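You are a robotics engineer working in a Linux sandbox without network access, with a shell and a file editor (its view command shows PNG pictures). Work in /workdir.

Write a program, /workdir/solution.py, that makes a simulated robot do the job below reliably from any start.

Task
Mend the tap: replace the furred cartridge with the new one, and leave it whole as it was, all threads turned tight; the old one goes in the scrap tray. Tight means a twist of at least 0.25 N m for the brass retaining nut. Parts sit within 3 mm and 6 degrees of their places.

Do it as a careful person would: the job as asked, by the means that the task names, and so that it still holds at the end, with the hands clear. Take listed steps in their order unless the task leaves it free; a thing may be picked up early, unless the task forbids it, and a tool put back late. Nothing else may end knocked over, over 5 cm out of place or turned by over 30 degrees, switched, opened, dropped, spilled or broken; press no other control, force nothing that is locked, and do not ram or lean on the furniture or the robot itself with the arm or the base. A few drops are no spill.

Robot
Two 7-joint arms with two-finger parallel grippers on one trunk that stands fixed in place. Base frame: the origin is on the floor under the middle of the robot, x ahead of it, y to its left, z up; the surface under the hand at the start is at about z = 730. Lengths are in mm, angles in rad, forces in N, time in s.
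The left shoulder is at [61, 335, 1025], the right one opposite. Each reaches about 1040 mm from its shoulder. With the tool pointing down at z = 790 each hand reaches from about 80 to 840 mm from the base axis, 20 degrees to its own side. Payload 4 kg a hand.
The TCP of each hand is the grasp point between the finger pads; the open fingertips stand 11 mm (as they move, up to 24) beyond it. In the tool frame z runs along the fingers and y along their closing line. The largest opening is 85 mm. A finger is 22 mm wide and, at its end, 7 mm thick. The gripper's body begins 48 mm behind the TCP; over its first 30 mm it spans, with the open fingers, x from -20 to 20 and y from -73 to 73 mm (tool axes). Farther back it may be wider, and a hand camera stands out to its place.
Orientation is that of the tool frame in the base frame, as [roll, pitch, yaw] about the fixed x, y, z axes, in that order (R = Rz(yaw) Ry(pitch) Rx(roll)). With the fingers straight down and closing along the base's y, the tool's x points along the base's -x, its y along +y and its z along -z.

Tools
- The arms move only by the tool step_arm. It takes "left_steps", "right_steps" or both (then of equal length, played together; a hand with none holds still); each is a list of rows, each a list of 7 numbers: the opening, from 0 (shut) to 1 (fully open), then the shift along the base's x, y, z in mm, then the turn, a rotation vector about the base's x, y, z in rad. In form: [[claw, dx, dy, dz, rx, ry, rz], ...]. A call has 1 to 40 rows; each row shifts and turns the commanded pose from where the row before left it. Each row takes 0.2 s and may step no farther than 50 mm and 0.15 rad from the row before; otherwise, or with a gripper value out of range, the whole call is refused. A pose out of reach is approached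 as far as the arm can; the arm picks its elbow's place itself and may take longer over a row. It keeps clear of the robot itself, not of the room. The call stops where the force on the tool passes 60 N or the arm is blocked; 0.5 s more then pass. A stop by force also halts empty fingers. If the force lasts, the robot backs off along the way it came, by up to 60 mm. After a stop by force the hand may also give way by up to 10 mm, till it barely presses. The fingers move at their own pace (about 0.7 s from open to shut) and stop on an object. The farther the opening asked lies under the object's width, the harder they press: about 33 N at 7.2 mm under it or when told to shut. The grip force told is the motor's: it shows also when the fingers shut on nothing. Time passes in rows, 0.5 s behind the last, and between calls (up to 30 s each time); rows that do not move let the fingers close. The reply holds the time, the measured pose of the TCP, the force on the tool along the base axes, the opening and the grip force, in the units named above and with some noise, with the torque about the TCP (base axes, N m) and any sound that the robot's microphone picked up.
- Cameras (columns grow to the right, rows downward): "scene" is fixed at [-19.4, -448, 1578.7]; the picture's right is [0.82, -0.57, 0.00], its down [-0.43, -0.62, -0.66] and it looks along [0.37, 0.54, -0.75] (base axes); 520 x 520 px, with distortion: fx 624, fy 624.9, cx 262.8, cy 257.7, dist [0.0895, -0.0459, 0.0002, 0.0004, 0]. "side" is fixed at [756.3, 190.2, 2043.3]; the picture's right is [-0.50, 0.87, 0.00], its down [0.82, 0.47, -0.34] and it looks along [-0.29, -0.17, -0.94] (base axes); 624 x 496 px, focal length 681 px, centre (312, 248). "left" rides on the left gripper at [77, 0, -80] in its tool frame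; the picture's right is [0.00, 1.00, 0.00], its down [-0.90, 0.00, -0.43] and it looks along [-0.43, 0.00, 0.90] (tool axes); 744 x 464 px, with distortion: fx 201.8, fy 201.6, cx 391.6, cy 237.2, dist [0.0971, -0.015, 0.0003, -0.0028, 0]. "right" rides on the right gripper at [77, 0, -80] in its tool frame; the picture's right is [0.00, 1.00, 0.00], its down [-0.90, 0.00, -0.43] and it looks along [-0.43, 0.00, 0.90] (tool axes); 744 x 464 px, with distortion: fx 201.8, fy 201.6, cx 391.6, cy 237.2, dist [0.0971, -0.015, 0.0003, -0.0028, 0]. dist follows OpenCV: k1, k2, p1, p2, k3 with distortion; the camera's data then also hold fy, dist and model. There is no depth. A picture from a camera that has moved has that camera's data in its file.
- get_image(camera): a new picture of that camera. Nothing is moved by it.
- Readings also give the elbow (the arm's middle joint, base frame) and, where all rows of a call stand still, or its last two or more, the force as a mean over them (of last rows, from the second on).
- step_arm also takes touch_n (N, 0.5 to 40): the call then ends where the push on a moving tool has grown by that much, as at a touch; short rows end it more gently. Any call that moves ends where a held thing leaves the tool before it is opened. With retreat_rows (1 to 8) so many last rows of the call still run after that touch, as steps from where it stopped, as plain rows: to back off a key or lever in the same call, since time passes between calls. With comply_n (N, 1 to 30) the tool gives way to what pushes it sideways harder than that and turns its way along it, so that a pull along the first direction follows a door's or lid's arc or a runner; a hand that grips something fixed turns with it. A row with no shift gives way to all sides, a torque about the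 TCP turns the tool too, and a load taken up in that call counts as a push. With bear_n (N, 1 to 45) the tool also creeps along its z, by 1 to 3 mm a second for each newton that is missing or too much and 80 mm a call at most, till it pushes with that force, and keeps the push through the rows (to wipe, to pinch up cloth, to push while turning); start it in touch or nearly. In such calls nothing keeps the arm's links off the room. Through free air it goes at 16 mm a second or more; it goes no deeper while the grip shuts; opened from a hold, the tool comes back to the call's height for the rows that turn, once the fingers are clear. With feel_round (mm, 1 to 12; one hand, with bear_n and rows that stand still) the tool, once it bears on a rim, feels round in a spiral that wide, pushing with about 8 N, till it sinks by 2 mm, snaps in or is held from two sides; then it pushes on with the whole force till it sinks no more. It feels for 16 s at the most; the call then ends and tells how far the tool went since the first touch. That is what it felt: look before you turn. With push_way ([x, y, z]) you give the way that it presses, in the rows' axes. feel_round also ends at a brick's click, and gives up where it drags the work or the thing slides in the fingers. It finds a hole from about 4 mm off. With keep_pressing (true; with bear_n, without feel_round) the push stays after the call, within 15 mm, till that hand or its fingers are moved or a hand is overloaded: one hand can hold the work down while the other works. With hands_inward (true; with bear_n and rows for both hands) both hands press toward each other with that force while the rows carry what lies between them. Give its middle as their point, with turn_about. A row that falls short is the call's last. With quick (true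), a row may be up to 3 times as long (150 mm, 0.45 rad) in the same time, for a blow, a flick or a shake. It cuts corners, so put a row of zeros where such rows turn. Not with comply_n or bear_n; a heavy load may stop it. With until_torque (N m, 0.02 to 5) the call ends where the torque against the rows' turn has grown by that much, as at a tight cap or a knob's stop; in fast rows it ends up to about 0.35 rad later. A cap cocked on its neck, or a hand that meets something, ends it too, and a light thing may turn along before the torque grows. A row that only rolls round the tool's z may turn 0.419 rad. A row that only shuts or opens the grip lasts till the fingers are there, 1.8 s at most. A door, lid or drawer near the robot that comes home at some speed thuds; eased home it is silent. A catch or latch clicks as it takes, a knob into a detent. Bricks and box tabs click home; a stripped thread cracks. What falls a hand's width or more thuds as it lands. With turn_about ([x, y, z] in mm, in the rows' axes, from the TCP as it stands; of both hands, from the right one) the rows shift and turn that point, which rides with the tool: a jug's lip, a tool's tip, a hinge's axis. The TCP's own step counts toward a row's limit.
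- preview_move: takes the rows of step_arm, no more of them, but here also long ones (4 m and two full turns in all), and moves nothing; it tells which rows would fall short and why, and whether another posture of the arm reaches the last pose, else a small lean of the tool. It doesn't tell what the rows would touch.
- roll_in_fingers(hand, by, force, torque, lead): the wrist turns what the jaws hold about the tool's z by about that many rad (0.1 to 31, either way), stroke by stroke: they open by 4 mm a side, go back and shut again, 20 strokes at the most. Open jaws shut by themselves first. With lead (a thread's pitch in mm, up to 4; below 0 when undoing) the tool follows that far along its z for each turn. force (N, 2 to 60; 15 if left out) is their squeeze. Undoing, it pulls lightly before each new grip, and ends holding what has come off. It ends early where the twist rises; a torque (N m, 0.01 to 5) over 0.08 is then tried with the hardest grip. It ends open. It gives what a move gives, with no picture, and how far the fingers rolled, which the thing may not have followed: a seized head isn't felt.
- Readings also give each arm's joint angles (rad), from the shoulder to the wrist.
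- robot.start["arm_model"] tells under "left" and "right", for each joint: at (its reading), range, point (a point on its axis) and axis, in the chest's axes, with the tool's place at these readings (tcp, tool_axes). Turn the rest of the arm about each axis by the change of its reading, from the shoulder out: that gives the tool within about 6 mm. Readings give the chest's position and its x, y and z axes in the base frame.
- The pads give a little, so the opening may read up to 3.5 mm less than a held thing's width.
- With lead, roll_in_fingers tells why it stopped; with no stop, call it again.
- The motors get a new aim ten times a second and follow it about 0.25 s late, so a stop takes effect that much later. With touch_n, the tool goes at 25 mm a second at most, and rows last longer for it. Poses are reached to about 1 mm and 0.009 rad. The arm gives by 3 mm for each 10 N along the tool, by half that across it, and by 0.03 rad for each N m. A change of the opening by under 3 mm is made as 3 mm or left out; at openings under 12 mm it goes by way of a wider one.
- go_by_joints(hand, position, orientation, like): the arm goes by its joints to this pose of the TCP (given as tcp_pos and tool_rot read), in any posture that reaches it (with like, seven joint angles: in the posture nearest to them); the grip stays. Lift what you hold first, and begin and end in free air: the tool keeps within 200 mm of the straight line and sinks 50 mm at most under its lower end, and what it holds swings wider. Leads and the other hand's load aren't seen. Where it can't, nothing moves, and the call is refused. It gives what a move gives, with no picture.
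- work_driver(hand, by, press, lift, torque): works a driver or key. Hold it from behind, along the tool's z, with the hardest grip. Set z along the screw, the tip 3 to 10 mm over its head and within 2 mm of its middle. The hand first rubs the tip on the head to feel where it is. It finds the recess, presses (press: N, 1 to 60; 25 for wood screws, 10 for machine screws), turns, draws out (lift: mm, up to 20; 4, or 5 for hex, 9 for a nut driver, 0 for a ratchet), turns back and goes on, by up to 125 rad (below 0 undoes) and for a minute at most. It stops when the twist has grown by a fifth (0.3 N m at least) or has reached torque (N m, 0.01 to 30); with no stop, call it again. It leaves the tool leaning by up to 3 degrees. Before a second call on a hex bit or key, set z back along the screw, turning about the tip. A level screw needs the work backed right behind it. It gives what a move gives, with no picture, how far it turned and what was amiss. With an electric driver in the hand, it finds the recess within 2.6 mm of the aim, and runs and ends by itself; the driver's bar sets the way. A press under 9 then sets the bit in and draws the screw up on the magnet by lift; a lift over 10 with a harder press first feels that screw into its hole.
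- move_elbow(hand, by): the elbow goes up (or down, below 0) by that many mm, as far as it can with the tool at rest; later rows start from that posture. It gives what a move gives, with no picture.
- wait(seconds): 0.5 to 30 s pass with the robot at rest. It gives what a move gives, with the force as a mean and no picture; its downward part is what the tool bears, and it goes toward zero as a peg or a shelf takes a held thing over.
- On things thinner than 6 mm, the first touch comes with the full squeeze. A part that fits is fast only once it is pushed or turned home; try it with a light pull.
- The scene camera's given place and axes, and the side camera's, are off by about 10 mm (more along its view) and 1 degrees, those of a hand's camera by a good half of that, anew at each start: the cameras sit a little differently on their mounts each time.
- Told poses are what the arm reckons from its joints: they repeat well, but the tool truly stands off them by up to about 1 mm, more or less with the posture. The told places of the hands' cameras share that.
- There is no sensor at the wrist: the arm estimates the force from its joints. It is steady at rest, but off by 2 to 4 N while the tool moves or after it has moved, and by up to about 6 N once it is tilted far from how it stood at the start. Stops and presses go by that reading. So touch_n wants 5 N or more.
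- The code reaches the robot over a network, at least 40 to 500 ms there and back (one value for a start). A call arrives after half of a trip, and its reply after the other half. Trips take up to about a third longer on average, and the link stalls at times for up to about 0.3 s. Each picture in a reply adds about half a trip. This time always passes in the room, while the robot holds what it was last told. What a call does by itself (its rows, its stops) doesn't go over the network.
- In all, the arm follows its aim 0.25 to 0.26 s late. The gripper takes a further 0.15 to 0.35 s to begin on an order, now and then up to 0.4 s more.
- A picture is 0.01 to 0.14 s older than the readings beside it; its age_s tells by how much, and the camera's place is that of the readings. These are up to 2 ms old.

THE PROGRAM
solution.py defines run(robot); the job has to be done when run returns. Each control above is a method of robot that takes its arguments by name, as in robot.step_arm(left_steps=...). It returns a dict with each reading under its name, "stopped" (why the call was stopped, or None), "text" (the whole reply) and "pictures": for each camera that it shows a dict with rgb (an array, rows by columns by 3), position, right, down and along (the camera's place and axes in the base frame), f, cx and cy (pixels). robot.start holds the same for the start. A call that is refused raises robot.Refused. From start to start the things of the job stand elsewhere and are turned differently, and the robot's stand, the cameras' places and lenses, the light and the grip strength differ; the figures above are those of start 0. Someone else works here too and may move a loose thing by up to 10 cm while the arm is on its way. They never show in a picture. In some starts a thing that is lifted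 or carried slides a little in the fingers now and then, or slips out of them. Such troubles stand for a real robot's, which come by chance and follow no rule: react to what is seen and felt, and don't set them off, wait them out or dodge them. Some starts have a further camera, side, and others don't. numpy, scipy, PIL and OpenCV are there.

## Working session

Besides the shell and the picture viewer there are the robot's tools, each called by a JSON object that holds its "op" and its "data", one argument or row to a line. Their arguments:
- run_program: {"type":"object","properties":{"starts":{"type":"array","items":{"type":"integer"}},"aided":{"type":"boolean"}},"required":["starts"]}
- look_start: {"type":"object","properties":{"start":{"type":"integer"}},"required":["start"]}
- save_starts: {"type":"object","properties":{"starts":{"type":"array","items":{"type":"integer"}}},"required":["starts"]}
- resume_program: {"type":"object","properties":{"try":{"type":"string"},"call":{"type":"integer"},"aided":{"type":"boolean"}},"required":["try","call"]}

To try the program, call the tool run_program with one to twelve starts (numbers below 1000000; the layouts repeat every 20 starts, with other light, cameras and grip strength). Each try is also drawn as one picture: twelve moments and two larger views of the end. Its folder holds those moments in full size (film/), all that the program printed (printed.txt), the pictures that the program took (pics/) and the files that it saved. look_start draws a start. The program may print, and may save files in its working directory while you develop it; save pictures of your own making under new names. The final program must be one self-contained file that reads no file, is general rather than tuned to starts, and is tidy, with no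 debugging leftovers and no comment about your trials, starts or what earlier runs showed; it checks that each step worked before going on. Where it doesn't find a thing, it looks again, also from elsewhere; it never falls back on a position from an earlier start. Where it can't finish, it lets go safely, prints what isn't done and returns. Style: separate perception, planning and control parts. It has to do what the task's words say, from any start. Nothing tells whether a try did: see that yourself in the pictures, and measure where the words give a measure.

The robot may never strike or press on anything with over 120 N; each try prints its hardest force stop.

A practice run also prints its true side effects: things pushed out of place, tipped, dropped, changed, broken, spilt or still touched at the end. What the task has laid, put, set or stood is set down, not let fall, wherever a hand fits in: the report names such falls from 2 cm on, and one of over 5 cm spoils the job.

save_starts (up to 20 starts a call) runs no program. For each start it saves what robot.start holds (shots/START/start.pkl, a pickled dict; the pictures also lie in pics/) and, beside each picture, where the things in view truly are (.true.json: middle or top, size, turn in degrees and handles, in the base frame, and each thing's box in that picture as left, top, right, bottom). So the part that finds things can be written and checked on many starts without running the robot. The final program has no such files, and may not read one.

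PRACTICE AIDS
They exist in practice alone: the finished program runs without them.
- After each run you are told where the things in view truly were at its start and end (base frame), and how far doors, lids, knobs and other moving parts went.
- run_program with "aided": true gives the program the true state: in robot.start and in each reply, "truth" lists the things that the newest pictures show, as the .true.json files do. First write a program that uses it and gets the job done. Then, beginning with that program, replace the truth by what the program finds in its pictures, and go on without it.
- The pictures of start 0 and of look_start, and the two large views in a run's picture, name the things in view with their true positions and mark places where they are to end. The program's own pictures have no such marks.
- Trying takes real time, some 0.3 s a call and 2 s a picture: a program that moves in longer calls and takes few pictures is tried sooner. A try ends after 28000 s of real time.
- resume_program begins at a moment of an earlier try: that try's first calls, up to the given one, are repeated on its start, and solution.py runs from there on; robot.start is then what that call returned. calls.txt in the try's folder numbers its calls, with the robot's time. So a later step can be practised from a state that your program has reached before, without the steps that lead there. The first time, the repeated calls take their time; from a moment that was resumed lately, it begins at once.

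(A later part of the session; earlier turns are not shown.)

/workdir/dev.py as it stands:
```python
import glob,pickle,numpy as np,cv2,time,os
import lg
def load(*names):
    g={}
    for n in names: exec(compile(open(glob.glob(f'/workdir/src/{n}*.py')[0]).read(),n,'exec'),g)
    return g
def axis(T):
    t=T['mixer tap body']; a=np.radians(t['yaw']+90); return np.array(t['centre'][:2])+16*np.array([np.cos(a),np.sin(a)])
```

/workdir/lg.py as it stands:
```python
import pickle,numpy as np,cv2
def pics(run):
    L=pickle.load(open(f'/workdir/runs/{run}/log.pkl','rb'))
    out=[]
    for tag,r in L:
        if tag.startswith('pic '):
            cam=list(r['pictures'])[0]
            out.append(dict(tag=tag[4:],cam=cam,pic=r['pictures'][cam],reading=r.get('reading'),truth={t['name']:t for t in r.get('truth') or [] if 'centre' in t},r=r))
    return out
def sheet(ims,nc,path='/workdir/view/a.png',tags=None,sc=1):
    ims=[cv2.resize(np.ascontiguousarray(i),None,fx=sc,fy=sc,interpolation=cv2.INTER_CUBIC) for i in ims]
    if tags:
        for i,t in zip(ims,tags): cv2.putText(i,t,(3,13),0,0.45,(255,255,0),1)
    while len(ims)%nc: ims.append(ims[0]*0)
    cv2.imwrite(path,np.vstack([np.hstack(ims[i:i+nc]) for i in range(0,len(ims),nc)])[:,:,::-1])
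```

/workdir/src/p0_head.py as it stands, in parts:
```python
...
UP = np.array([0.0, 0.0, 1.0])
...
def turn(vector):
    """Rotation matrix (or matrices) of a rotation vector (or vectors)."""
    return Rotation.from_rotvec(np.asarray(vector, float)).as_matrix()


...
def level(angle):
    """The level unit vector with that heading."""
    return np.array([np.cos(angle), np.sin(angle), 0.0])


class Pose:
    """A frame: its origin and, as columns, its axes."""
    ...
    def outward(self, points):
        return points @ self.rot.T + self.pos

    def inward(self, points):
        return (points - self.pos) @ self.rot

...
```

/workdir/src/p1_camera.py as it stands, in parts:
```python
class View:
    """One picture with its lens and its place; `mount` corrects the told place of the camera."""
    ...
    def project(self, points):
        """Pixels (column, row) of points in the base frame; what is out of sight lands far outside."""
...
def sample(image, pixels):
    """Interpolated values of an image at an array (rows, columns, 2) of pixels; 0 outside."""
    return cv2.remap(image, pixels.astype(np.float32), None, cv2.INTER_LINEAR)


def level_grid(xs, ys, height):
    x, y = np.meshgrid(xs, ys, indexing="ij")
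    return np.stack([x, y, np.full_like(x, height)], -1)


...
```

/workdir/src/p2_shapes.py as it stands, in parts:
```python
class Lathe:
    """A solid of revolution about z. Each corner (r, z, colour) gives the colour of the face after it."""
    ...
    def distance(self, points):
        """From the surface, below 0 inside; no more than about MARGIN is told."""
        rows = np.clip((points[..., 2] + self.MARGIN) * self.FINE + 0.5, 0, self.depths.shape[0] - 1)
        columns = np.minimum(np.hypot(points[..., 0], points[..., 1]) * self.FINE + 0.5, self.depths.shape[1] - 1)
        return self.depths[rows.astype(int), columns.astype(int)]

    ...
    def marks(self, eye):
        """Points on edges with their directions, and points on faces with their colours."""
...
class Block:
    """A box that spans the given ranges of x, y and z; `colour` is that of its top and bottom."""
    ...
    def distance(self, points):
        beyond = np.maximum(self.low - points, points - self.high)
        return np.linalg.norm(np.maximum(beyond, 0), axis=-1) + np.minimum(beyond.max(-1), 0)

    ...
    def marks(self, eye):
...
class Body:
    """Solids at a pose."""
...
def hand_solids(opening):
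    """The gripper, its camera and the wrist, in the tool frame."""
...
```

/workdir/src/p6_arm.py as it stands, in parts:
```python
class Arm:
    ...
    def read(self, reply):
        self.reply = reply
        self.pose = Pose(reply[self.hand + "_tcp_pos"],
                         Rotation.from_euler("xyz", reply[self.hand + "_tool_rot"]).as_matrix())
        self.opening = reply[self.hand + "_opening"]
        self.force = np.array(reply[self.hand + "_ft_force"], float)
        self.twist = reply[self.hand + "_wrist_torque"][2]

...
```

```bash
cd /workdir; for s in 24 32 37 26 43 50 47 56; do echo "== $s"; cut -c1-260 runs/020_start$s/out.txt | grep -v '^  File\|^    [a-zA-Z^~]\|^ *\^'; echo; done
```

```text
== 24
holder left [585.4  -9.2 785.3] [ 0.2  1.  -0.3  1.4 -0.5  0.7  0.1] None
 touch [584.8  -9.1 772.6] [ 0.2 -0.3  2.5] stopped in row 7 (left hand): the force on the tool changed by as much as was asked; the commanded pose now lies on the row's line, as far along as the tool got
 press [585.   -9.3 772.5] [-1.5  2.   8.4] ('tap body', [615.0, -70.0, 783.0], -90.0, 0, [730.0, 835.0])
chrome tap lever [622.2 -70.7 894.6] [ 1.   0.7  0.6  1.8  0.1  0.2 -0.7] None False
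   [ 2 -1 -3]@-0.3 [ 4  0 -7]@-0.3 [  6   1 -10]@-0.3 [  8   0 -13]@0.1 [  8   1 -14]@0.8 [  7   2 -16]@1.5 [  5   2 -18]@1.9 [  5   2 -20]@2.6 [  6   1 -22]@3.2 [  5   1 -23]@3.8 [  4   2 -26]@4.3 [  3   2 -28]@4.8 [ 1 -1 -2]@24.4  pop 38.2 holder [-0.9, 0.8,
   ('ap lever', [592.0, -70.0, 902.0], -90.0, 6, [884.0, 921.0]) ('tap body', [615.0, -72.0, 783.0], -91.0, 0, [730.0, 835.0])
   ('ap lever', [599.0, -70.0, 899.0], -90.0, 5, [881.0, 917.0])
  drop ('ap lever', [583.0, -261.0, 741.0], -3.0, 178, [727.0, 756.0]) [-48. -41.]
chrome dome cover [624.6 -72.5 854.7] [ 1.   0.7  0.6  1.8  0.1  0.1 -0.8] None False
   [ 2 -1 -3]@-0.2 [ 3 -1 -8]@-0.2 [ 0 -1  0]@4.1  pop 58.0 holder [-1.2, 1.1, 6.0] 46.6
   ('me cover', [630.0, -73.0, 849.0], -91.0, 0, [826.0, 871.0]) ('tap body', [615.0, -72.0, 783.0], -91.0, 0, [730.0, 835.0])
   ('me cover', [631.0, -71.0, 912.0], -91.0, 0, [889.0, 935.0])
  drop ('me cover', [512.0, -203.0, 752.0], -89.0, 0, [730.0, 775.0]) [-9. -3.]
  drop ('ter ring', [377.0, 1189.0, 19.0], 107.0, 96, [-1.0, 40.0]) [ -84. 1299.]
  drop ('ning nut', [469.0, -246.0, 742.0], 120.0, 0, [730.0, 755.0]) [ 8. -6.]
  drop ('ure ring', [470.0, -21.0, 734.0], 83.0, 0, [730.0, 738.0]) [ 19. -21.]
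  drop ('artridge', [838.0, 170.0, 748.0], 9.0, 90, [724.0, 771.0]) [267.  92.]

== 32
holder right [584.8 -31.1 785.4] [ 0.1  0.9 -0.3  1.5 -0.5  0.7  0.2] None
 touch [584.6 -32.2 772.6] [0.2 0.6 1.9] stopped in row 7 (right hand): the force on the tool changed by as much as was asked; the commanded pose now lies on the row's line, as far along as the tool got
 press [585.3 -31.3 772.3] [-1.7 -3.1  6.8] ('tap body', [615.0, 30.0, 783.0], -90.0, 0, [730.0, 835.0])
chrome tap lever [622.9  29.  895.8] [ 1.1  0.7  0.6  1.7  0.1  0.3 -0.7] None False
   [ 1  3 -3]@-0.4 [ 4  2 -7]@-0.4 [  5   1 -10]@-0.4 [  6   0 -12]@0.2 [  6   0 -14]@0.4 [  5   1 -17]@1.1 [  5   1 -19]@2.0 [  4   0 -21]@2.1 [  4  -1 -21]@3.3 [-2  2 -2]@18.0  pop 38.1 holder [-0.7, -1.2, 6.6] 43.9
   ('ap lever', [593.0, 28.0, 897.0], -90.0, 4, [880.0, 914.0]) ('tap body', [615.0, 31.0, 783.0], -89.0, 0, [730.0, 835.0])
   ('ap lever', [599.0, 31.0, 901.0], -90.0, 4, [884.0, 918.0])
  drop ('ap lever', [635.0, 313.0, 743.0], -155.0, 0, [730.0, 756.0]) [  4. 133.]
chrome dome cover [624.9  32.3 854.1] [ 1.   0.8  0.6  1.7  0.1  0.2 -0.8] None False
   [ 0 -2 -1]@0.0 [ 1 -2 -5]@0.0 [ 4 -3 -8]@0.0 [-1 -1 -2]@8.2  pop 58.1 holder [0.2, 0.1, 6.4] 43.6
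   ('me cover', [630.0, 32.0, 853.0], -89.0, 0, [830.0, 876.0]) ('tap body', [615.0, 31.0, 783.0], -89.0, 0, [730.0, 835.0])
   ('me cover', [630.0, 30.0, 910.0], -89.0, 0, [888.0, 933.0])
  drop ('me cover', [542.0, -197.0, 29.0], -80.0, 90, [-11.0, 69.0]) [  21. -357.]
  drop ('ter ring', [487.0, 69.0, 735.0], -88.0, 179, [730.0, 740.0]) [26. -1.]
  drop ('ning nut', [630.0, 31.0, 838.0], -89.0, 0, [826.0, 851.0]) [ 169. -169.]
Traceback (most recent call last):
KeyError: 'black pressure ring'

== 37
holder right [534.3  20.5 785.5] [ 0.2  0.9 -0.3  1.6 -0.6  0.5  0.1] None
 touch [534.7  19.6 774.3] [-1.1  1.   0.1] stopped in row 7 (right hand): the force on the tool changed by as much as was asked; the commanded pose now lies on the row's line, as far along as the tool got
 press [534.8  20.  774.2] [-2.8 -1.8  7.1] ('tap body', [565.0, 80.0, 783.0], -90.0, 0, [730.0, 835.0])
chrome tap lever [573.3  79.5 895.3] [ 1.   0.6  0.6  2.   0.6  0.2 -1.2] None False
   [ 4  4 -3]@0.8 [ 5  4 -7]@0.8 [  9   2 -11]@0.8 [  8   2 -14]@1.4 [  8   2 -15]@1.7 [  7   2 -17]@2.4 [  7   1 -19]@2.7 [  6   1 -22]@3.8 [  5   1 -24]@4.2 [ 4  0 -2]@20.6  pop 38.1 holder [-2.8, -1.8, 7.9] 49.3
   ('ap lever', [543.0, 78.0, 898.0], -90.0, 4, [882.0, 915.0]) ('tap body', [565.0, 81.0, 783.0], -89.0, 0, [730.0, 835.0])
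   ('ap lever', [549.0, 80.0, 898.0], -90.0, 4, [881.0, 914.0])
  drop ('ap lever', [716.0, 281.0, 746.0], -173.0, 90, [721.0, 770.0]) [135.  51.]
chrome dome cover [575.1  81.7 854.8] [ 1.1  0.7  0.6  2.   0.6  0.  -1.2] None False
   [ 1  2 -4]@0.3 [  3   2 -10]@0.3 [1 1 0]@5.2  pop 57.9 holder [-2.5, -1.5, 7.6] 50.3
   ('me cover', [579.0, 81.0, 850.0], -89.0, 0, [827.0, 872.0]) ('tap body', [565.0, 81.0, 783.0], -89.0, 0, [730.0, 835.0])
   ('me cover', [580.0, 80.0, 911.0], -89.0, 0, [888.0, 933.0])
  drop ('me cover', [578.0, 189.0, 759.0], -99.0, 90, [728.0, 790.0]) [107. -21.]
  drop ('ter ring', [405.0, 117.0, 735.0], -116.0, 180, [731.0, 740.0]) [-6. -3.]
  drop ('ning nut', [580.0, 81.0, 838.0], -89.0, 0, [826.0, 851.0]) [ 169. -169.]
Traceback (most recent call last):
KeyError: 'black pressure ring'

== 26
holder left [383.8  40.3 785.4] [-0.   0.8 -0.6  2.2 -1.1  0.1  0.7] None
 touch [385.   40.1 772.4] [ 1.7 -1.4  0.4] stopped in row 7 (left hand): the force on the tool changed by as much as was asked; the commanded pose now lies on the row's line, as far along as the tool got
 press [385.1  40.  772.4] [ 2.3  0.  10.2] ('tap body', [415.0, -20.0, 783.0], -90.0, 0, [730.0, 835.0])
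chrome tap lever [422.6 -20.5 894.5] [ 1.6  0.5  0.7  2.1  0.8  0.3 -1.7] None False
   [ 3  3 -3]@0.4 [ 4  4 -8]@0.4 [  6   5 -13]@0.5 [  6   5 -17]@1.0 [  5   6 -20]@1.3 [2 0 1]@11.6  pop 38.1 holder [2.4, -0.4, 10.3] 39.4
   ('ap lever', [397.0, -21.0, 892.0], -90.0, 1, [878.0, 906.0]) ('tap body', [415.0, -20.0, 783.0], -90.0, 0, [730.0, 835.0])
   ('ap lever', [399.0, -20.0, 900.0], -90.0, 1, [887.0, 914.0])
  drop ('ap lever', [381.0, -173.0, 743.0], -35.0, 0, [730.0, 756.0]) [-50.  -3.]
chrome dome cover [425.  -19.9 855.5] [ 1.6  0.7  0.8  2.2  0.7  0.1 -1.8] None False
   [ 1  0 -8]@-0.1 [-2 -1  0]@2.7  pop 58.1 holder [2.7, -1.7, 8.5] 39.6
   ('me cover', [431.0, -20.0, 847.0], -90.0, 0, [825.0, 870.0]) ('tap body', [415.0, -20.0, 783.0], -90.0, 0, [730.0, 835.0])
   ('me cover', [431.0, -20.0, 912.0], -90.0, 0, [890.0, 935.0])
  drop ('me cover', [152.0, -223.0, 762.0], -87.0, 0, [740.0, 785.0]) [-169.  -73.]
  drop ('ter ring', [262.0, -59.0, 901.0], -107.0, 5, [895.0, 908.0]) [1. 1.]
  drop ('ning nut', [431.0, -20.0, 838.0], -90.0, 0, [826.0, 851.0]) [170. 170.]
Traceback (most recent call last):
KeyError: 'black pressure ring'

== 43
holder left [535.4  41.8 785.5] [ 0.1  0.9 -0.3  1.7 -0.6  0.6  0.3] None
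 touch [534.8  41.5 771.9] [ 0.4 -1.   3.4] stopped in row 7 (left hand): the force on the tool changed by as much as was asked; the commanded pose now lies on the row's line, as far along as the tool got
 press [534.9  41.4 771.9] [-2.8  1.5 10.7] ('tap body', [565.0, -20.0, 783.0], -90.0, 0, [730.0, 835.0])
chrome tap lever [572.2 -20.3 894.4] [ 1.2  0.7  0.6  1.8  0.3  0.3 -1. ] None False
   [ 1  3 -2]@-0.1 [ 2  4 -7]@-0.1 [  5   4 -10]@-0.1 [  6   6 -14]@0.2 [  6   6 -17]@0.7 [2 1 0]@11.6  pop 38.1 holder [-0.1, 1.0, 9.5] 28.9
   ('ap lever', [547.0, -20.0, 892.0], -90.0, 2, [878.0, 907.0]) ('tap body', [565.0, -20.0, 783.0], -90.0, 0, [730.0, 835.0])
   ('ap lever', [549.0, -20.0, 901.0], -90.0, 1, [887.0, 914.0])
  drop ('ap lever', [596.0, -151.0, 739.0], -12.0, 16, [713.0, 765.0]) [15. 19.]
chrome dome cover [574.4 -19.6 854.6] [ 1.2  0.7  0.6  1.8  0.2  0.2 -1. ] None False
   [ 4  3 -5]@-0.1 [ 5  3 -8]@0.0 [1 0 0]@6.9  pop 58.1 holder [-0.3, 1.2, 9.9] 28.7
   ('me cover', [580.0, -19.0, 852.0], -90.0, 0, [829.0, 874.0]) ('tap body', [565.0, -20.0, 783.0], -90.0, 0, [730.0, 835.0])
   ('me cover', [580.0, -20.0, 910.0], -90.0, 1, [887.0, 933.0])
  drop ('me cover', [-1020.0, 231.0, 35.0], -135.0, 38, [-4.0, 75.0]) [-1491.   381.]
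  drop ('ter ring', [405.0, -92.0, 735.0], 53.0, 178, [730.0, 740.0]) [ -6. -32.]
  drop ('ning nut', [581.0, -20.0, 838.0], -90.0, 0, [826.0, 851.0]) [170. 170.]
Traceback (most recent call last):
KeyError: 'black pressure ring'

== 50
holder left [534.7  41.3 785.5] [ 0.1  0.9 -0.3  1.7 -0.6  0.6  0.3] None
 touch [534.8  41.8 773.1] [-1.2  0.7  2.2] stopped in row 7 (left hand): the force on the tool changed by as much as was asked; the commanded pose now lies on the row's line, as far along as the tool got
 press [534.8  41.6 773. ] [-3.6  3.3  9.5] ('tap body', [565.0, -20.0, 783.0], -90.0, 0, [730.0, 835.0])
chrome tap lever [571.5 -19.8 894.1] [ 1.2  0.7  0.6  1.8  0.3  0.3 -1. ] None False
   [ 1  6 -5]@-0.1 [ 2  7 -8]@-0.1 [  5   8 -12]@-0.1 [  6   8 -14]@0.5 [ 2  4 -1]@10.6  pop 38.0 holder [-3.7, 3.0, 9.5] 24.5
   ('ap lever', [548.0, -21.0, 891.0], -90.0, 1, [877.0, 906.0]) ('tap body', [565.0, -20.0, 783.0], -90.0, 0, [730.0, 835.0])
   ('ap lever', [550.0, -21.0, 900.0], -90.0, 1, [886.0, 914.0])
  drop ('ap lever', [525.0, -265.0, 746.0], 48.0, 90, [721.0, 770.0]) [-56. -95.]
chrome dome cover [575.2 -21.  854.7] [ 1.2  0.7  0.6  1.8  0.4  0.2 -1.1] None False
   [ 1  6 -4]@0.2 [-1  4  1]@3.9  pop 58.0 holder [-2.8, 2.6, 8.5] 24.8
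   ('me cover', [581.0, -20.0, 848.0], -90.0, 0, [826.0, 871.0]) ('tap body', [565.0, -20.0, 783.0], -90.0, 0, [730.0, 835.0])
   ('me cover', [580.0, -23.0, 911.0], -90.0, 0, [888.0, 934.0])
  drop ('me cover', [-160.0, -715.0, 29.0], 131.0, 90, [-8.0, 66.0]) [-631. -565.]
  drop ('ter ring', [397.0, -52.0, 734.0], -70.0, 0, [730.0, 739.0]) [-14.   8.]
  drop ('ning nut', [491.0, -137.0, 742.0], 143.0, 0, [730.0, 755.0]) [80. 53.]
  drop ('ure ring', [401.0, 77.0, 734.0], 88.0, 0, [730.0, 738.0]) [ 0. 27.]
  drop ('artridge', [433.0, 96.0, 748.0], 153.0, 90, [729.0, 766.0]) [-88. -34.]

== 47
holder right [435.2  19.4 785. ] [ 0.2  0.8 -0.4  1.9 -0.8  0.3  0.3] None
 touch [435.3  19.1 772.7] [1.6 0.8 2.7] stopped in row 7 (right hand): the force on the tool changed by as much as was asked; the commanded pose now lies on the row's line, as far along as the tool got
 press [435.3  19.3 772.7] [-0.4 -3.  11. ] ('tap body', [465.0, 80.0, 783.0], -90.0, 0, [730.0, 835.0])
chrome tap lever [471.9  79.9 894.7] [ 1.2  0.4  0.5  2.2  1.3  0.3 -2. ] None False
   [-1 -5 -3]@0.0 [  3  -6 -10]@0.0 [  4  -6 -14]@0.1 [  3  -6 -17]@0.7 [ 4 -4 -1]@9.4  pop 38.0 holder [-0.2, -3.1, 10.8] 30.7
   ('ap lever', [448.0, 80.0, 890.0], -90.0, 2, [875.0, 904.0]) ('tap body', [465.0, 80.0, 783.0], -90.0, 0, [730.0, 835.0])
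   ('ap lever', [448.0, 80.0, 901.0], -90.0, 0, [887.0, 914.0])
  drop ('ap lever', [421.0, 270.0, 743.0], -121.0, 0, [730.0, 756.0]) [-60.  40.]
chrome dome cover [473.9  79.9 855.3] [ 1.6  0.8  1.1  2.2  1.3 -0.2 -2.2] None False
   [-2 -4 -2]@3.0  pop 58.1 holder [-0.3, -3.4, 11.8] 31.0
   ('me cover', [481.0, 80.0, 847.0], -90.0, 0, [824.0, 869.0]) ('tap body', [465.0, 80.0, 783.0], -90.0, 0, [730.0, 835.0])
   ('me cover', [482.0, 80.0, 910.0], -90.0, 0, [888.0, 933.0])
  drop ('me cover', [-42.0, 283.0, 23.0], 123.0, 180, [0.0, 46.0]) [-413.   73.]
  drop ('ter ring', [380.0, 145.0, 745.0], -162.0, 90, [725.0, 765.0]) [69. 25.]
  drop ('ning nut', [348.0, 260.0, 742.0], 20.0, 180, [730.0, 755.0]) [37. 10.]
  drop ('ure ring', [320.0, -4.0, 734.0], -169.0, 180, [730.0, 738.0]) [ 19. -14.]
  drop ('artridge', [355.0, -70.0, 748.0], -96.0, 90, [729.0, 766.0]) [-66.   0.]

== 56
holder left [384.9  -9.  786.3] [ 0.1  0.8 -0.6  2.1 -1.   0.1  0.5] None
 touch [384.2  -9.4 772.7] [-1.2  0.4 -0.4] stopped in row 7 (left hand): the force on the tool changed by as much as was asked; the commanded pose now lies on the row's line, as far along as the tool got
 press [384.7  -9.7 772.7] [-2.5  2.9  7.7] ('tap body', [415.0, -70.0, 783.0], -90.0, 0, [730.0, 835.0])
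chrome tap lever [421.9 -70.3 894.7] [ 1.2  0.4  0.3  2.3  1.4  0.4 -2.2] None False
   [ 2  2 -7]@0.0 [  3   3 -13]@0.0 [  5   4 -18]@0.1 [6 0 0]@7.8  pop 37.9 holder [-2.7, 2.7, 8.4] 32.0
   ('ap lever', [399.0, -70.0, 889.0], -90.0, 0, [875.0, 902.0]) ('tap body', [415.0, -70.0, 783.0], -90.0, 0, [730.0, 835.0])
   ('ap lever', [400.0, -70.0, 900.0], -90.0, 0, [887.0, 914.0])
  drop ('ap lever', [421.0, -203.0, 743.0], -101.0, 0, [730.0, 756.0]) [-10.  17.]
chrome dome cover [425.  -70.7 854.7] [ 1.2  0.5  0.3  2.3  1.7  0.4 -2.6] None False
   [ 2  1 -6]@0.1 [  3   2 -14]@0.1 [ 4  0 -3]@5.5  pop 58.0 holder [-2.3, 2.4, 8.4] 31.5
   ('me cover', [430.0, -70.0, 850.0], -90.0, 0, [827.0, 873.0]) ('tap body', [415.0, -70.0, 783.0], -90.0, 0, [730.0, 835.0])
   ('me cover', [431.0, -71.0, 910.0], -91.0, 1, [888.0, 933.0])
  drop ('me cover', [373.0, -236.0, 752.0], -106.0, 180, [730.0, 775.0]) [ 52. -36.]
  drop ('ter ring', [330.0, -167.0, 734.0], 118.0, 0, [730.0, 739.0]) [ 69. -57.]
  drop ('ning nut', [208.0, -296.0, 742.0], 145.0, 0, [730.0, 755.0]) [-53. -56.]
  drop ('ure ring', [248.0, 0.0, 902.0], -70.0, 9, [895.0, 909.0]) [-3.  0.]
  drop ('artridge', [431.0, -70.0, 841.0], -90.0, 0, [802.0, 881.0]) [  60. -150.]
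```

```bash
cd /workdir; python3 - <<'E'
import pickle,numpy as np
for s,h in ((43,'right'),(37,'left'),(50,'right')):
    L=pickle.load(open(f'runs/020_start{s}/log.pkl','rb')); print(s)
    k=0
    for tag,r in L:
        if tag.startswith('ontap brass'):
            t=[t for t in r['truth'] if 'nut' in t['name']]
            k+=1
            if k<9: print(r['time_s'],r[h+'_tcp_pos'],round(r[h+'_tool_rot'][2],2),r[h+'_opening'],r[h+'_ft_force'],r[h+'_wrist_torque'][2],np.round(r[h+'_joint angles'],1),(r['stopped'] or '')[:80],t and (t[0]['foot_top_z'][0],t[0]['yaw']))
E
```

```text
43
125.0 [581.3, -20.8, 852.9] -1.56 70.3 [-1.5, 1.0, 2.3] 0.17 [ 0.8  0.9  0.6  1.2 -0.5  1.2 -1.8]  []
127.0 [580.9, -20.6, 853.3] -1.56 50.0 [-2.0, 0.6, 3.6] 0.24 [ 0.8  0.9  0.6  1.2 -0.5  1.2 -1.8]  []
131.3 [580.9, -20.5, 854.3] 2.64 50.0 [-2.4, 2.8, 0.3] 0.15 [ 0.2  1.1 -1.   1.1  0.8  1.3  1.6]  []
132.6 [581.0, -20.3, 854.3] 2.64 70.3 [-0.3, 2.7, 1.2] 0.15 [ 0.2  1.1 -1.   1.1  0.8  1.4  1.6]  []
136.7 [580.8, -19.8, 854.7] -1.56 70.3 [-0.4, 2.1, 1.2] 0.16 [ 1.   1.1  1.1  1.2 -0.9  1.4 -1.6]  []
137.6 [581.3, -20.2, 854.3] -1.56 70.3 [-1.2, 2.3, 1.9] 0.18 [ 1.   1.1  1.1  1.1 -0.9  1.4 -1.6]  []
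139.3 [581.0, -20.1, 854.6] -1.56 49.6 [0.6, 1.5, 1.8] 0.2 [ 1.   1.1  1.1  1.2 -0.9  1.4 -1.6]  []
143.5 [581.3, -20.6, 855.4] 2.65 49.2 [-2.4, 1.1, -0.5] -0.08 [ 0.1  1.1 -1.1  1.1  0.9  1.4  1.6]  []
37
145.4 [581.3, 80.7, 852.5] -2.56 70.1 [0.6, -0.3, -0.3] 0.03 [ 0.2  0.9 -0.6  1.3  0.5  1.1  1.8]  []
147.6 [580.8, 81.8, 853.0] -2.56 49.3 [-2.3, 4.4, 1.3] -0.05 [ 0.2  0.9 -0.6  1.3  0.5  1.1  1.8]  []
152.0 [580.1, 80.7, 853.8] 1.65 49.3 [-1.6, 5.0, -2.7] 0.04 [ 0.9  1.   1.   1.3 -0.8  1.3 -1.5]  []
154.2 [580.2, 80.4, 853.9] 1.66 70.4 [0.3, 1.1, -0.7] 0.01 [ 0.9  1.   1.   1.3 -0.8  1.3 -1.5]  []
158.6 [581.6, 81.4, 854.1] -2.56 70.4 [1.7, -1.3, -1.3] -0.11 [-0.   1.1 -1.1  1.3  0.9  1.3  1.5]  []
159.6 [581.5, 81.1, 854.2] -2.56 70.4 [1.8, -1.4, -1.1] -0.13 [-0.   1.1 -1.1  1.3  0.9  1.3  1.5]  []
161.8 [581.1, 81.7, 854.5] -2.56 49.6 [-0.9, 2.0, 3.5] -0.17 [-0.   1.1 -1.1  1.3  0.9  1.3  1.5]  []
166.0 [580.4, 80.5, 855.4] 1.64 49.6 [-2.2, -0.3, -1.1] -0.25 [ 0.9  1.   1.1  1.3 -0.9  1.3 -1.5]  []
50
134.2 [580.6, -19.5, 852.3] -1.55 70.5 [0.6, 1.1, 0.0] -0.13 [ 0.8  0.9  0.5  1.2 -0.4  1.2 -1.8]  (826.0, -90.0)
136.2 [581.8, -20.0, 853.7] -1.55 50.1 [3.6, 1.4, 0.6] 0.11 [ 0.8  0.9  0.5  1.2 -0.4  1.2 -1.8]  (826.0, -90.0)
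140.7 [581.4, -18.9, 855.4] 2.65 50.1 [3.2, 1.6, 1.3] 0.05 [ 0.1  1.1 -1.   1.1  0.9  1.3  1.6]  (827.0, 151.0)
142.3 [580.5, -19.9, 854.4] 2.64 70.5 [0.3, 0.7, 0.5] -0.05 [ 0.1  1.1 -1.   1.1  0.9  1.3  1.6]  (827.0, 150.0)
146.5 [581.2, -20.2, 854.8] -1.56 70.5 [0.7, 0.5, -0.9] -0.08 [ 1.   1.   1.   1.2 -0.9  1.3 -1.6]  (827.0, 150.0)
147.5 [580.7, -19.9, 854.4] -1.55 70.5 [0.5, 0.4, -0.9] -0.02 [ 1.   1.   1.   1.2 -0.9  1.3 -1.6]  (827.0, 150.0)
149.5 [581.7, -19.9, 854.8] -1.56 49.7 [4.4, 1.7, -0.3] -0.11 [ 1.   1.   1.   1.2 -0.9  1.3 -1.6]  (827.0, 150.0)
153.7 [582.3, -19.6, 856.2] 2.65 49.1 [3.2, 0.4, 1.0] -0.1 [ 0.1  1.1 -1.   1.1  0.9  1.3  1.6]  (828.0, 29.0)
```

```bash
cd /workdir; python3 - <<'E'
import pickle,numpy as np,lg
ims=[]
for s,h in ((43,'right'),(37,'left')):
    L=pickle.load(open(f'runs/020_start{s}/log.pkl','rb')); print(s)
    for tag,r in [x for x in L if x[0].startswith('ontap brass')][-7:]:
        print(r['time_s'],r[h+'_tcp_pos'],round(r[h+'_tool_rot'][2],2),r[h+'_opening'],r[h+'_ft_force'],r[h+'_wrist_torque'][2],(r['stopped'] or '')[:80],r.get('heard'))
    for p in lg.pics(f'020_start{s}'):
        if p['tag'] in('ontap brass retaining nut','dropped brass retaining nut'): ims.append(p['pic']['rgb']); print(p['tag'],{k:(v['centre'],v['yaw']) for k,v in p['truth'].items() if 'nut' in k or 'ring' in k})
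lg.sheet(ims,2)
E
```

```text
43
189.5 [581.3, -20.0, 859.3] -1.56 49.2 [-0.1, 3.3, 0.1] 0.07  None
192.4 [581.1, -20.2, 859.4] 0.54 49.2 [0.0, 0.5, 3.5] 0.15  None
193.3 [581.1, -20.2, 859.4] 0.54 49.2 [0.3, -0.1, 4.1] 0.14  None
195.8 [581.2, -20.5, 920.2] 0.54 49.2 [0.0, 2.8, 0.4] 0.16  None
198.0 [410.3, -189.4, 930.6] -0.15 49.2 [-1.3, 1.9, -2.2] 0.01  None
199.2 [410.4, -189.0, 930.6] -0.15 69.9 [-1.3, 1.9, -1.2] 0.02  thud
201.0 [410.4, -189.0, 930.5] -0.15 69.9 [-1.4, 2.0, -1.0] 0.01  None
ontap brass retaining nut {}
dropped brass retaining nut {}
37
215.6 [580.6, 81.4, 857.6] -2.56 49.9 [0.2, 0.0, 0.0] -0.13  None
217.8 [580.3, 81.3, 857.6] -0.45 49.9 [-1.2, 0.0, -0.2] -0.05  None
218.8 [580.3, 81.3, 857.6] -0.45 49.9 [-1.4, 0.2, -0.2] -0.05  None
220.7 [581.6, 81.1, 920.2] -0.46 49.9 [1.6, 0.0, -2.7] -0.19  None
222.8 [411.3, 249.9, 930.3] 0.08 49.9 [1.1, -0.6, -1.7] -0.12  None
224.9 [412.3, 250.1, 930.0] 0.08 70.1 [0.5, -0.1, -0.6] -0.12  thud
227.0 [412.1, 250.1, 929.9] 0.08 70.1 [0.5, -0.2, -0.6] -0.1  None
ontap brass retaining nut {}
dropped brass retaining nut {}
```

View /workdir/view/a.png

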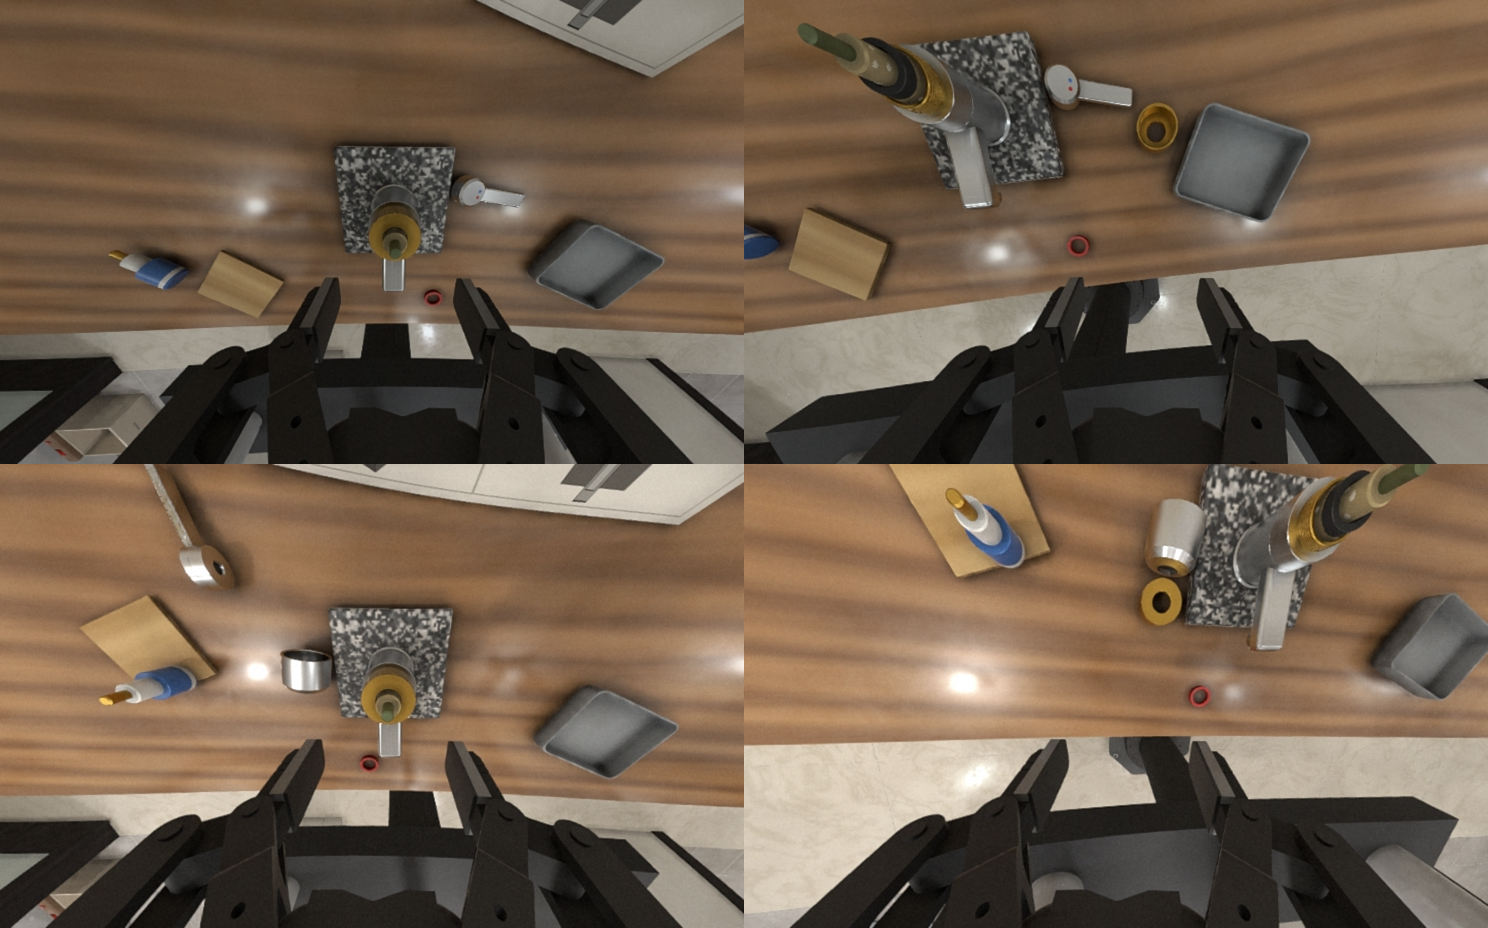

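```bash
cd /workdir; python3 - <<'E'
import pickle,numpy as np,glob
for f in sorted(glob.glob('runs/019_*/log.pkl')):
    L=pickle.load(open(f,'rb')); o=[]
    for n in('lever','dome'):
        R=[r for t,r in L if t.startswith('take chrome') and n in t and 'right_ft_force' in r]
        k=[i for i,r in enumerate(R) if r.get('heard')]
        k=k[0] if k else len(R)
        o.append((round(min(r['right_ft_force'][2] for r in R[:k]),1),max(r['right_grasp_force'] for r in R[:k])))
    print(f[9:16],o)
E
```

```text
start20 [(-23.9, 45.7), (-12.2, 45.9)]
start21 [(-16.4, 36.1), (-3.4, 36.3)]
start23 [(-16.3, 34.0), (-8.6, 33.5)]
start24 [(-19.6, 47.3), (-11.2, 46.5)]
start25 [(-20.4, 38.1), (-10.3, 38.1)]
start29 [(-17.8, 32.6), (-10.3, 31.6)]
start30 [(-16.8, 45.2), (-8.6, 45.0)]
start32 [(-14.1, 43.4), (-4.8, 43.4)]
start33 [(-17.0, 49.5), (-15.6, 48.1)]
start35 [(-15.5, 38.1), (-8.1, 37.9)]
start36 [(-17.2, 43.5), (-2.0, 43.9)]
start37 [(-14.3, 50.5), (-10.3, 50.9)]
```

```bash
cd /workdir; cat > src/p3_fit.py <<'E'
def visible_marks(body, cover, eye):
    """The edge and face points of a body that can be seen from `eye`, in the body's own frame."""
    edges, ways, dots, colours = [], [], [np.zeros((0, 3))], []
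    for solid in body.solids:
        for whole, share in zip((edges, ways, dots, colours), solid.marks(body.pose.inward(eye))):
            whole += share
    points, ways = np.concatenate(edges + dots), np.concatenate(ways)
    starts = body.pose.outward(points)
    reach = np.linalg.norm(eye - starts, axis=1)
    rays = (eye - starts) / reach[:, None]
    gone, seen = np.full(len(points), 1.0), np.ones(len(points), bool)
    while np.any(busy := seen & (gone < reach - 20)):
        trail = starts[busy] + rays[busy] * gone[busy, None]
        free = np.min([other.distance(trail) for other in [body] + cover], 0)
        seen[busy] = free > -0.3
        gone[busy] += np.maximum(free, 0.7 + 0.1 * gone[busy])
    on_edge, on_face = seen[:len(ways)], seen[len(ways):]
    return points[:len(ways)][on_edge], ways[on_edge], points[len(ways):][on_face], np.array(colours)[on_face]
E
cat > shapes0.py <<'E'
def lathe(z,*c): return Lathe(*[(r,h+z,k) for r,h,k in c])
TAP=[Block((-75,75),(-75,75),(0,20),'slab'),lathe(20,(0,0,None),(29,0,None),(29,72,'grey'),(22,72,None),(22,85,'brass'),(18.5,85,None),(18.5,52,None),(0,52,None)),Block((-107,-25),(-13,13),(68,82),'grey')]
CART=[Lathe((0,0,'blue'),(17.5,0,'blue'),(17.5,37,'blue'),(11,37,'white'),(11,59,'white'),(4.5,59,'brass'),(4.5,79,'brass'),(0,79,None))]
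OLD=[Lathe((0,0,'olive'),(17.5,0,'olive'),(17.5,37,'olive'),(11,37,'tan'),(11,59,'tan'),(4.5,59,'green'),(4.5,79,'green'),(0,79,None))]
BLACK=[Lathe((11.75,0,'black'),(17,0,'black'),(17,8,'black'),(11.75,8,'black'))]
RED=[Lathe((11.75,0,'red'),(15.5,0,'red'),(15.5,9,'red'),(11.75,9,'red'))]
NUT=[Lathe((22.5,0,'brass'),(25,0,'brass'),(25,25,'brass'),(12,25,None),(12,21,'brass'),(22.5,21,None))]
DOME=[Lathe((27,0,None),(29,0,None),(29,32,'grey'),(24.5,39,'grey'),(13,45,None),(13,43,None),(23,37,None),(27,29,None))]
LEVER=[Lathe((5.5,0,None),(19,0,None),(19,22,'grey'),(17,26,'grey'),(0,26,None),(0,14,None),(5.5,14,None)),Block((-82,-15),(-8,8),(16,24),'grey')]
TRAY=[Block((-65,65),(-55,55),(0,4),'tray')]+[Block((s*62,s*65),(-55,55),(0,28)) for s in(-1,1)]+[Block((-65,65),(s*52,s*55),(0,28)) for s in(-1,1)]
BOARD=[Block((-50,50),(-50,50),(0,8),'board')]
SH={'new cartridge':CART,'furred cartridge':OLD,'black pressure ring':BLACK,'red limiter ring':RED,'brass retaining nut':NUT,'chrome dome cover':DOME,'chrome tap lever':LEVER,'mixer tap body':TAP,'scrap tray':TRAY,'spares board':BOARD}
def tpose(t):
    n=t['name']; c=np.array(t['centre']); a=np.radians(t['yaw']+90)
    if t['tilt']>3: return None
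    off={'chrome tap lever':31.3,'mixer tap body':16}.get(n,0)
    if n in('scrap tray','spares board'): a-=np.pi/2
    return Pose(np.r_[c[:2]+off*level(a)[:2],t['foot_top_z'][0]],turn(UP*a))
def hand_body(p):
    r=p['reading']; h=p['cam']
    return Body(hand_solids(r[h+'_opening']),Pose(r[h+'_tcp_pos'],Rotation.from_euler('xyz',r[h+'_tool_rot']).as_matrix()))
E
cat > t4.py <<'E'
from dev import *
globals().update(load('p0','p1','p2','p3')); exec(open('shapes0.py').read())
M=pickle.load(open('mounts.pkl','rb'))
import collections
D=collections.defaultdict(list)
for s in (20,21,23,25,29,30,33,35,36):
    P=lg.pics(f'019_start{s}'); W={}
    for p in P:
        if p['cam']=='scene': continue
        v=View(p['pic'],M[s,p['cam']])
        if p['tag']=='ready':
            g=level_grid(np.arange(330,600,5.),np.arange(-450,450,5.),730); px=v.project(g); ok=(px[...,0]>0)&(px[...,0]<743)&(px[...,1]>0)&(px[...,1]<463)
            W[p['cam']]=np.median(sample(v.rgb,px)[ok],0); print(s,p['cam'],W[p['cam']])
        if not(p['tag'].startswith(('ready','before','parked','ontap c','ontap r','ontap b','seated','over','lifted'))): continue
        B={n:Body(SH[n],tpose(t)) for n,t in p['truth'].items() if n in SH and tpose(t)}
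        f=lambda c:(lambda l:np.c_[l[:,1],l[:,0]-l[:,1],l[:,2]-l[:,1]])(np.log((c+6)/(W[p['cam']]+6)))
        for n,b in B.items():
            if 'tap body' not in n and b.pose.pos[2]>760 and n not in p['tag']: continue
            if 'tap body' in n and p['tag'] not in('ready','seated new cartridge'): continue
            e,w,d,c=visible_marks(b,[o for k,o in B.items() if k!=n]+[hand_body(p)],v.eye)
            if len(d)==0: continue
            px=v.project(b.pose.outward(d)); ok=(px[:,0]>0)&(px[:,0]<743)&(px[:,1]>0)&(px[:,1]<330)
            if ok.sum()==0: continue
            col=f(sample(v.rgb,px[ok][None])[0])
            for k in set(c[ok]): D[k].append(col[c[ok]==k][::3])
        g=level_grid(np.arange(330,600,25.),np.arange(-450,450,25.),730).reshape(-1,3); px=v.project(g); ok=(px[:,0]>0)&(px[:,0]<743)&(px[:,1]>0)&(px[:,1]<260)
        if ok.sum(): D['wood'].append(f(sample(v.rgb,px[ok][None])[0])[::6])
D={k:np.concatenate(v) for k,v in D.items()}; pickle.dump(D,open('cols.pkl','wb'))
for k,v in D.items(): print(k,len(v),*[np.round(np.percentile(v[:,i],[10,25,50,75,90]),2) for i in range(3)])
E
time python3 t4.py
```

```text
20 right [150.10938  115.112305  82.49219 ]
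20 left [150.1875  115.98096  87.37793]
21 right [113.3418   84.0625   59.59375]
21 left [124.97363  93.24219  65.21875]
23 right [187.84375 127.65625  93.04297]
23 left [165.74023 134.6211  106.28125]
25 right [136.8711   92.1875   63.78125]
25 left [138.28906  108.5625    83.140625]
29 right [126.54297  96.79785  72.56494]
29 left [122.25      97.228516  75.25    ]
30 right [136.875   100.33984  73.46094]
30 left [126.12891   94.174805  68.375   ]
33 right [131.08496  95.92578  68.44043]
33 left [140.84375 106.08203  79.25   ]
35 right [148.24805 112.89844  90.58984]
35 left [174.05469 129.48828  96.22754]
36 right [146.94434  118.89258   93.015625]
36 left [143.64258 115.75     90.15625]
tray 6713 [-0.34 -0.14  0.01  0.13  0.22] [-0.25 -0.24 -0.23 -0.23 -0.22] [0.22 0.23 0.24 0.25 0.26]
board 8804 [0.08 0.16 0.25 0.32 0.38] [-0.06 -0.05 -0.03 -0.02 -0.01] [-0.15 -0.13 -0.11 -0.09 -0.07]
wood 11854 [-0.4  -0.19 -0.03  0.12  0.27] [-0.22 -0.12 -0.01  0.03  0.05] [-0.08 -0.04  0.01  0.14  0.23]
brass 6878 [-0.9  -0.71 -0.36  0.14  0.45] [-0.12 -0.02  0.02  0.22  0.29] [-0.98 -0.62 -0.5  -0.26  0.01]
white 1615 [-0.35 -0.1   0.09  0.22  0.33] [-0.22 -0.2  -0.18 -0.15 -0.02] [0.02 0.16 0.18 0.21 0.28]
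blue 4066 [-0.76 -0.67 -0.51 -0.29 -0.14] [-0.57 -0.52 -0.41 -0.18 -0.02] [0.07 0.29 0.54 0.61 0.64]
grey 15769 [-0.25  0.14  0.36  0.62  0.8 ] [-0.26 -0.23 -0.21 -0.19 -0.11] [0.12 0.19 0.22 0.25 0.27]
red 2772 [-1.6  -1.28 -0.86 -0.44 -0.22] [0.03 0.32 0.52 0.72 0.87] [-0.14 -0.03  0.09  0.17  0.2 ]
black 1322 [-1.58 -1.25 -0.98 -0.64 -0.44] [-0.22 -0.2  -0.14 -0.08 -0.01] [0.01 0.1  0.17 0.22 0.24]
green 662 [-0.76 -0.61 -0.45 -0.04  0.1 ] [-0.25 -0.22 -0.19 -0.12 -0.07] [-0.26 -0.21 -0.11 -0.02  0.1 ]
tan 1829 [-0.64 -0.45 -0.32 -0.17 -0.02] [-0.19 -0.13 -0.1  -0.07 -0.06] [-0.13 -0.1  -0.07  0.    0.12]
olive 4430 [-0.9  -0.75 -0.56 -0.33 -0.1 ] [-0.22 -0.12 -0.09 -0.07 -0.05] [-0.12 -0.09 -0.05  0.03  0.22]
slab 618 [-0.52 -0.36 -0.17  0.07  0.27] [-0.23 -0.22 -0.21 -0.2  -0.19] [0.2  0.21 0.22 0.23 0.24]
real	0m43.705s
user	0m43.263s
sys	0m0.268s
```

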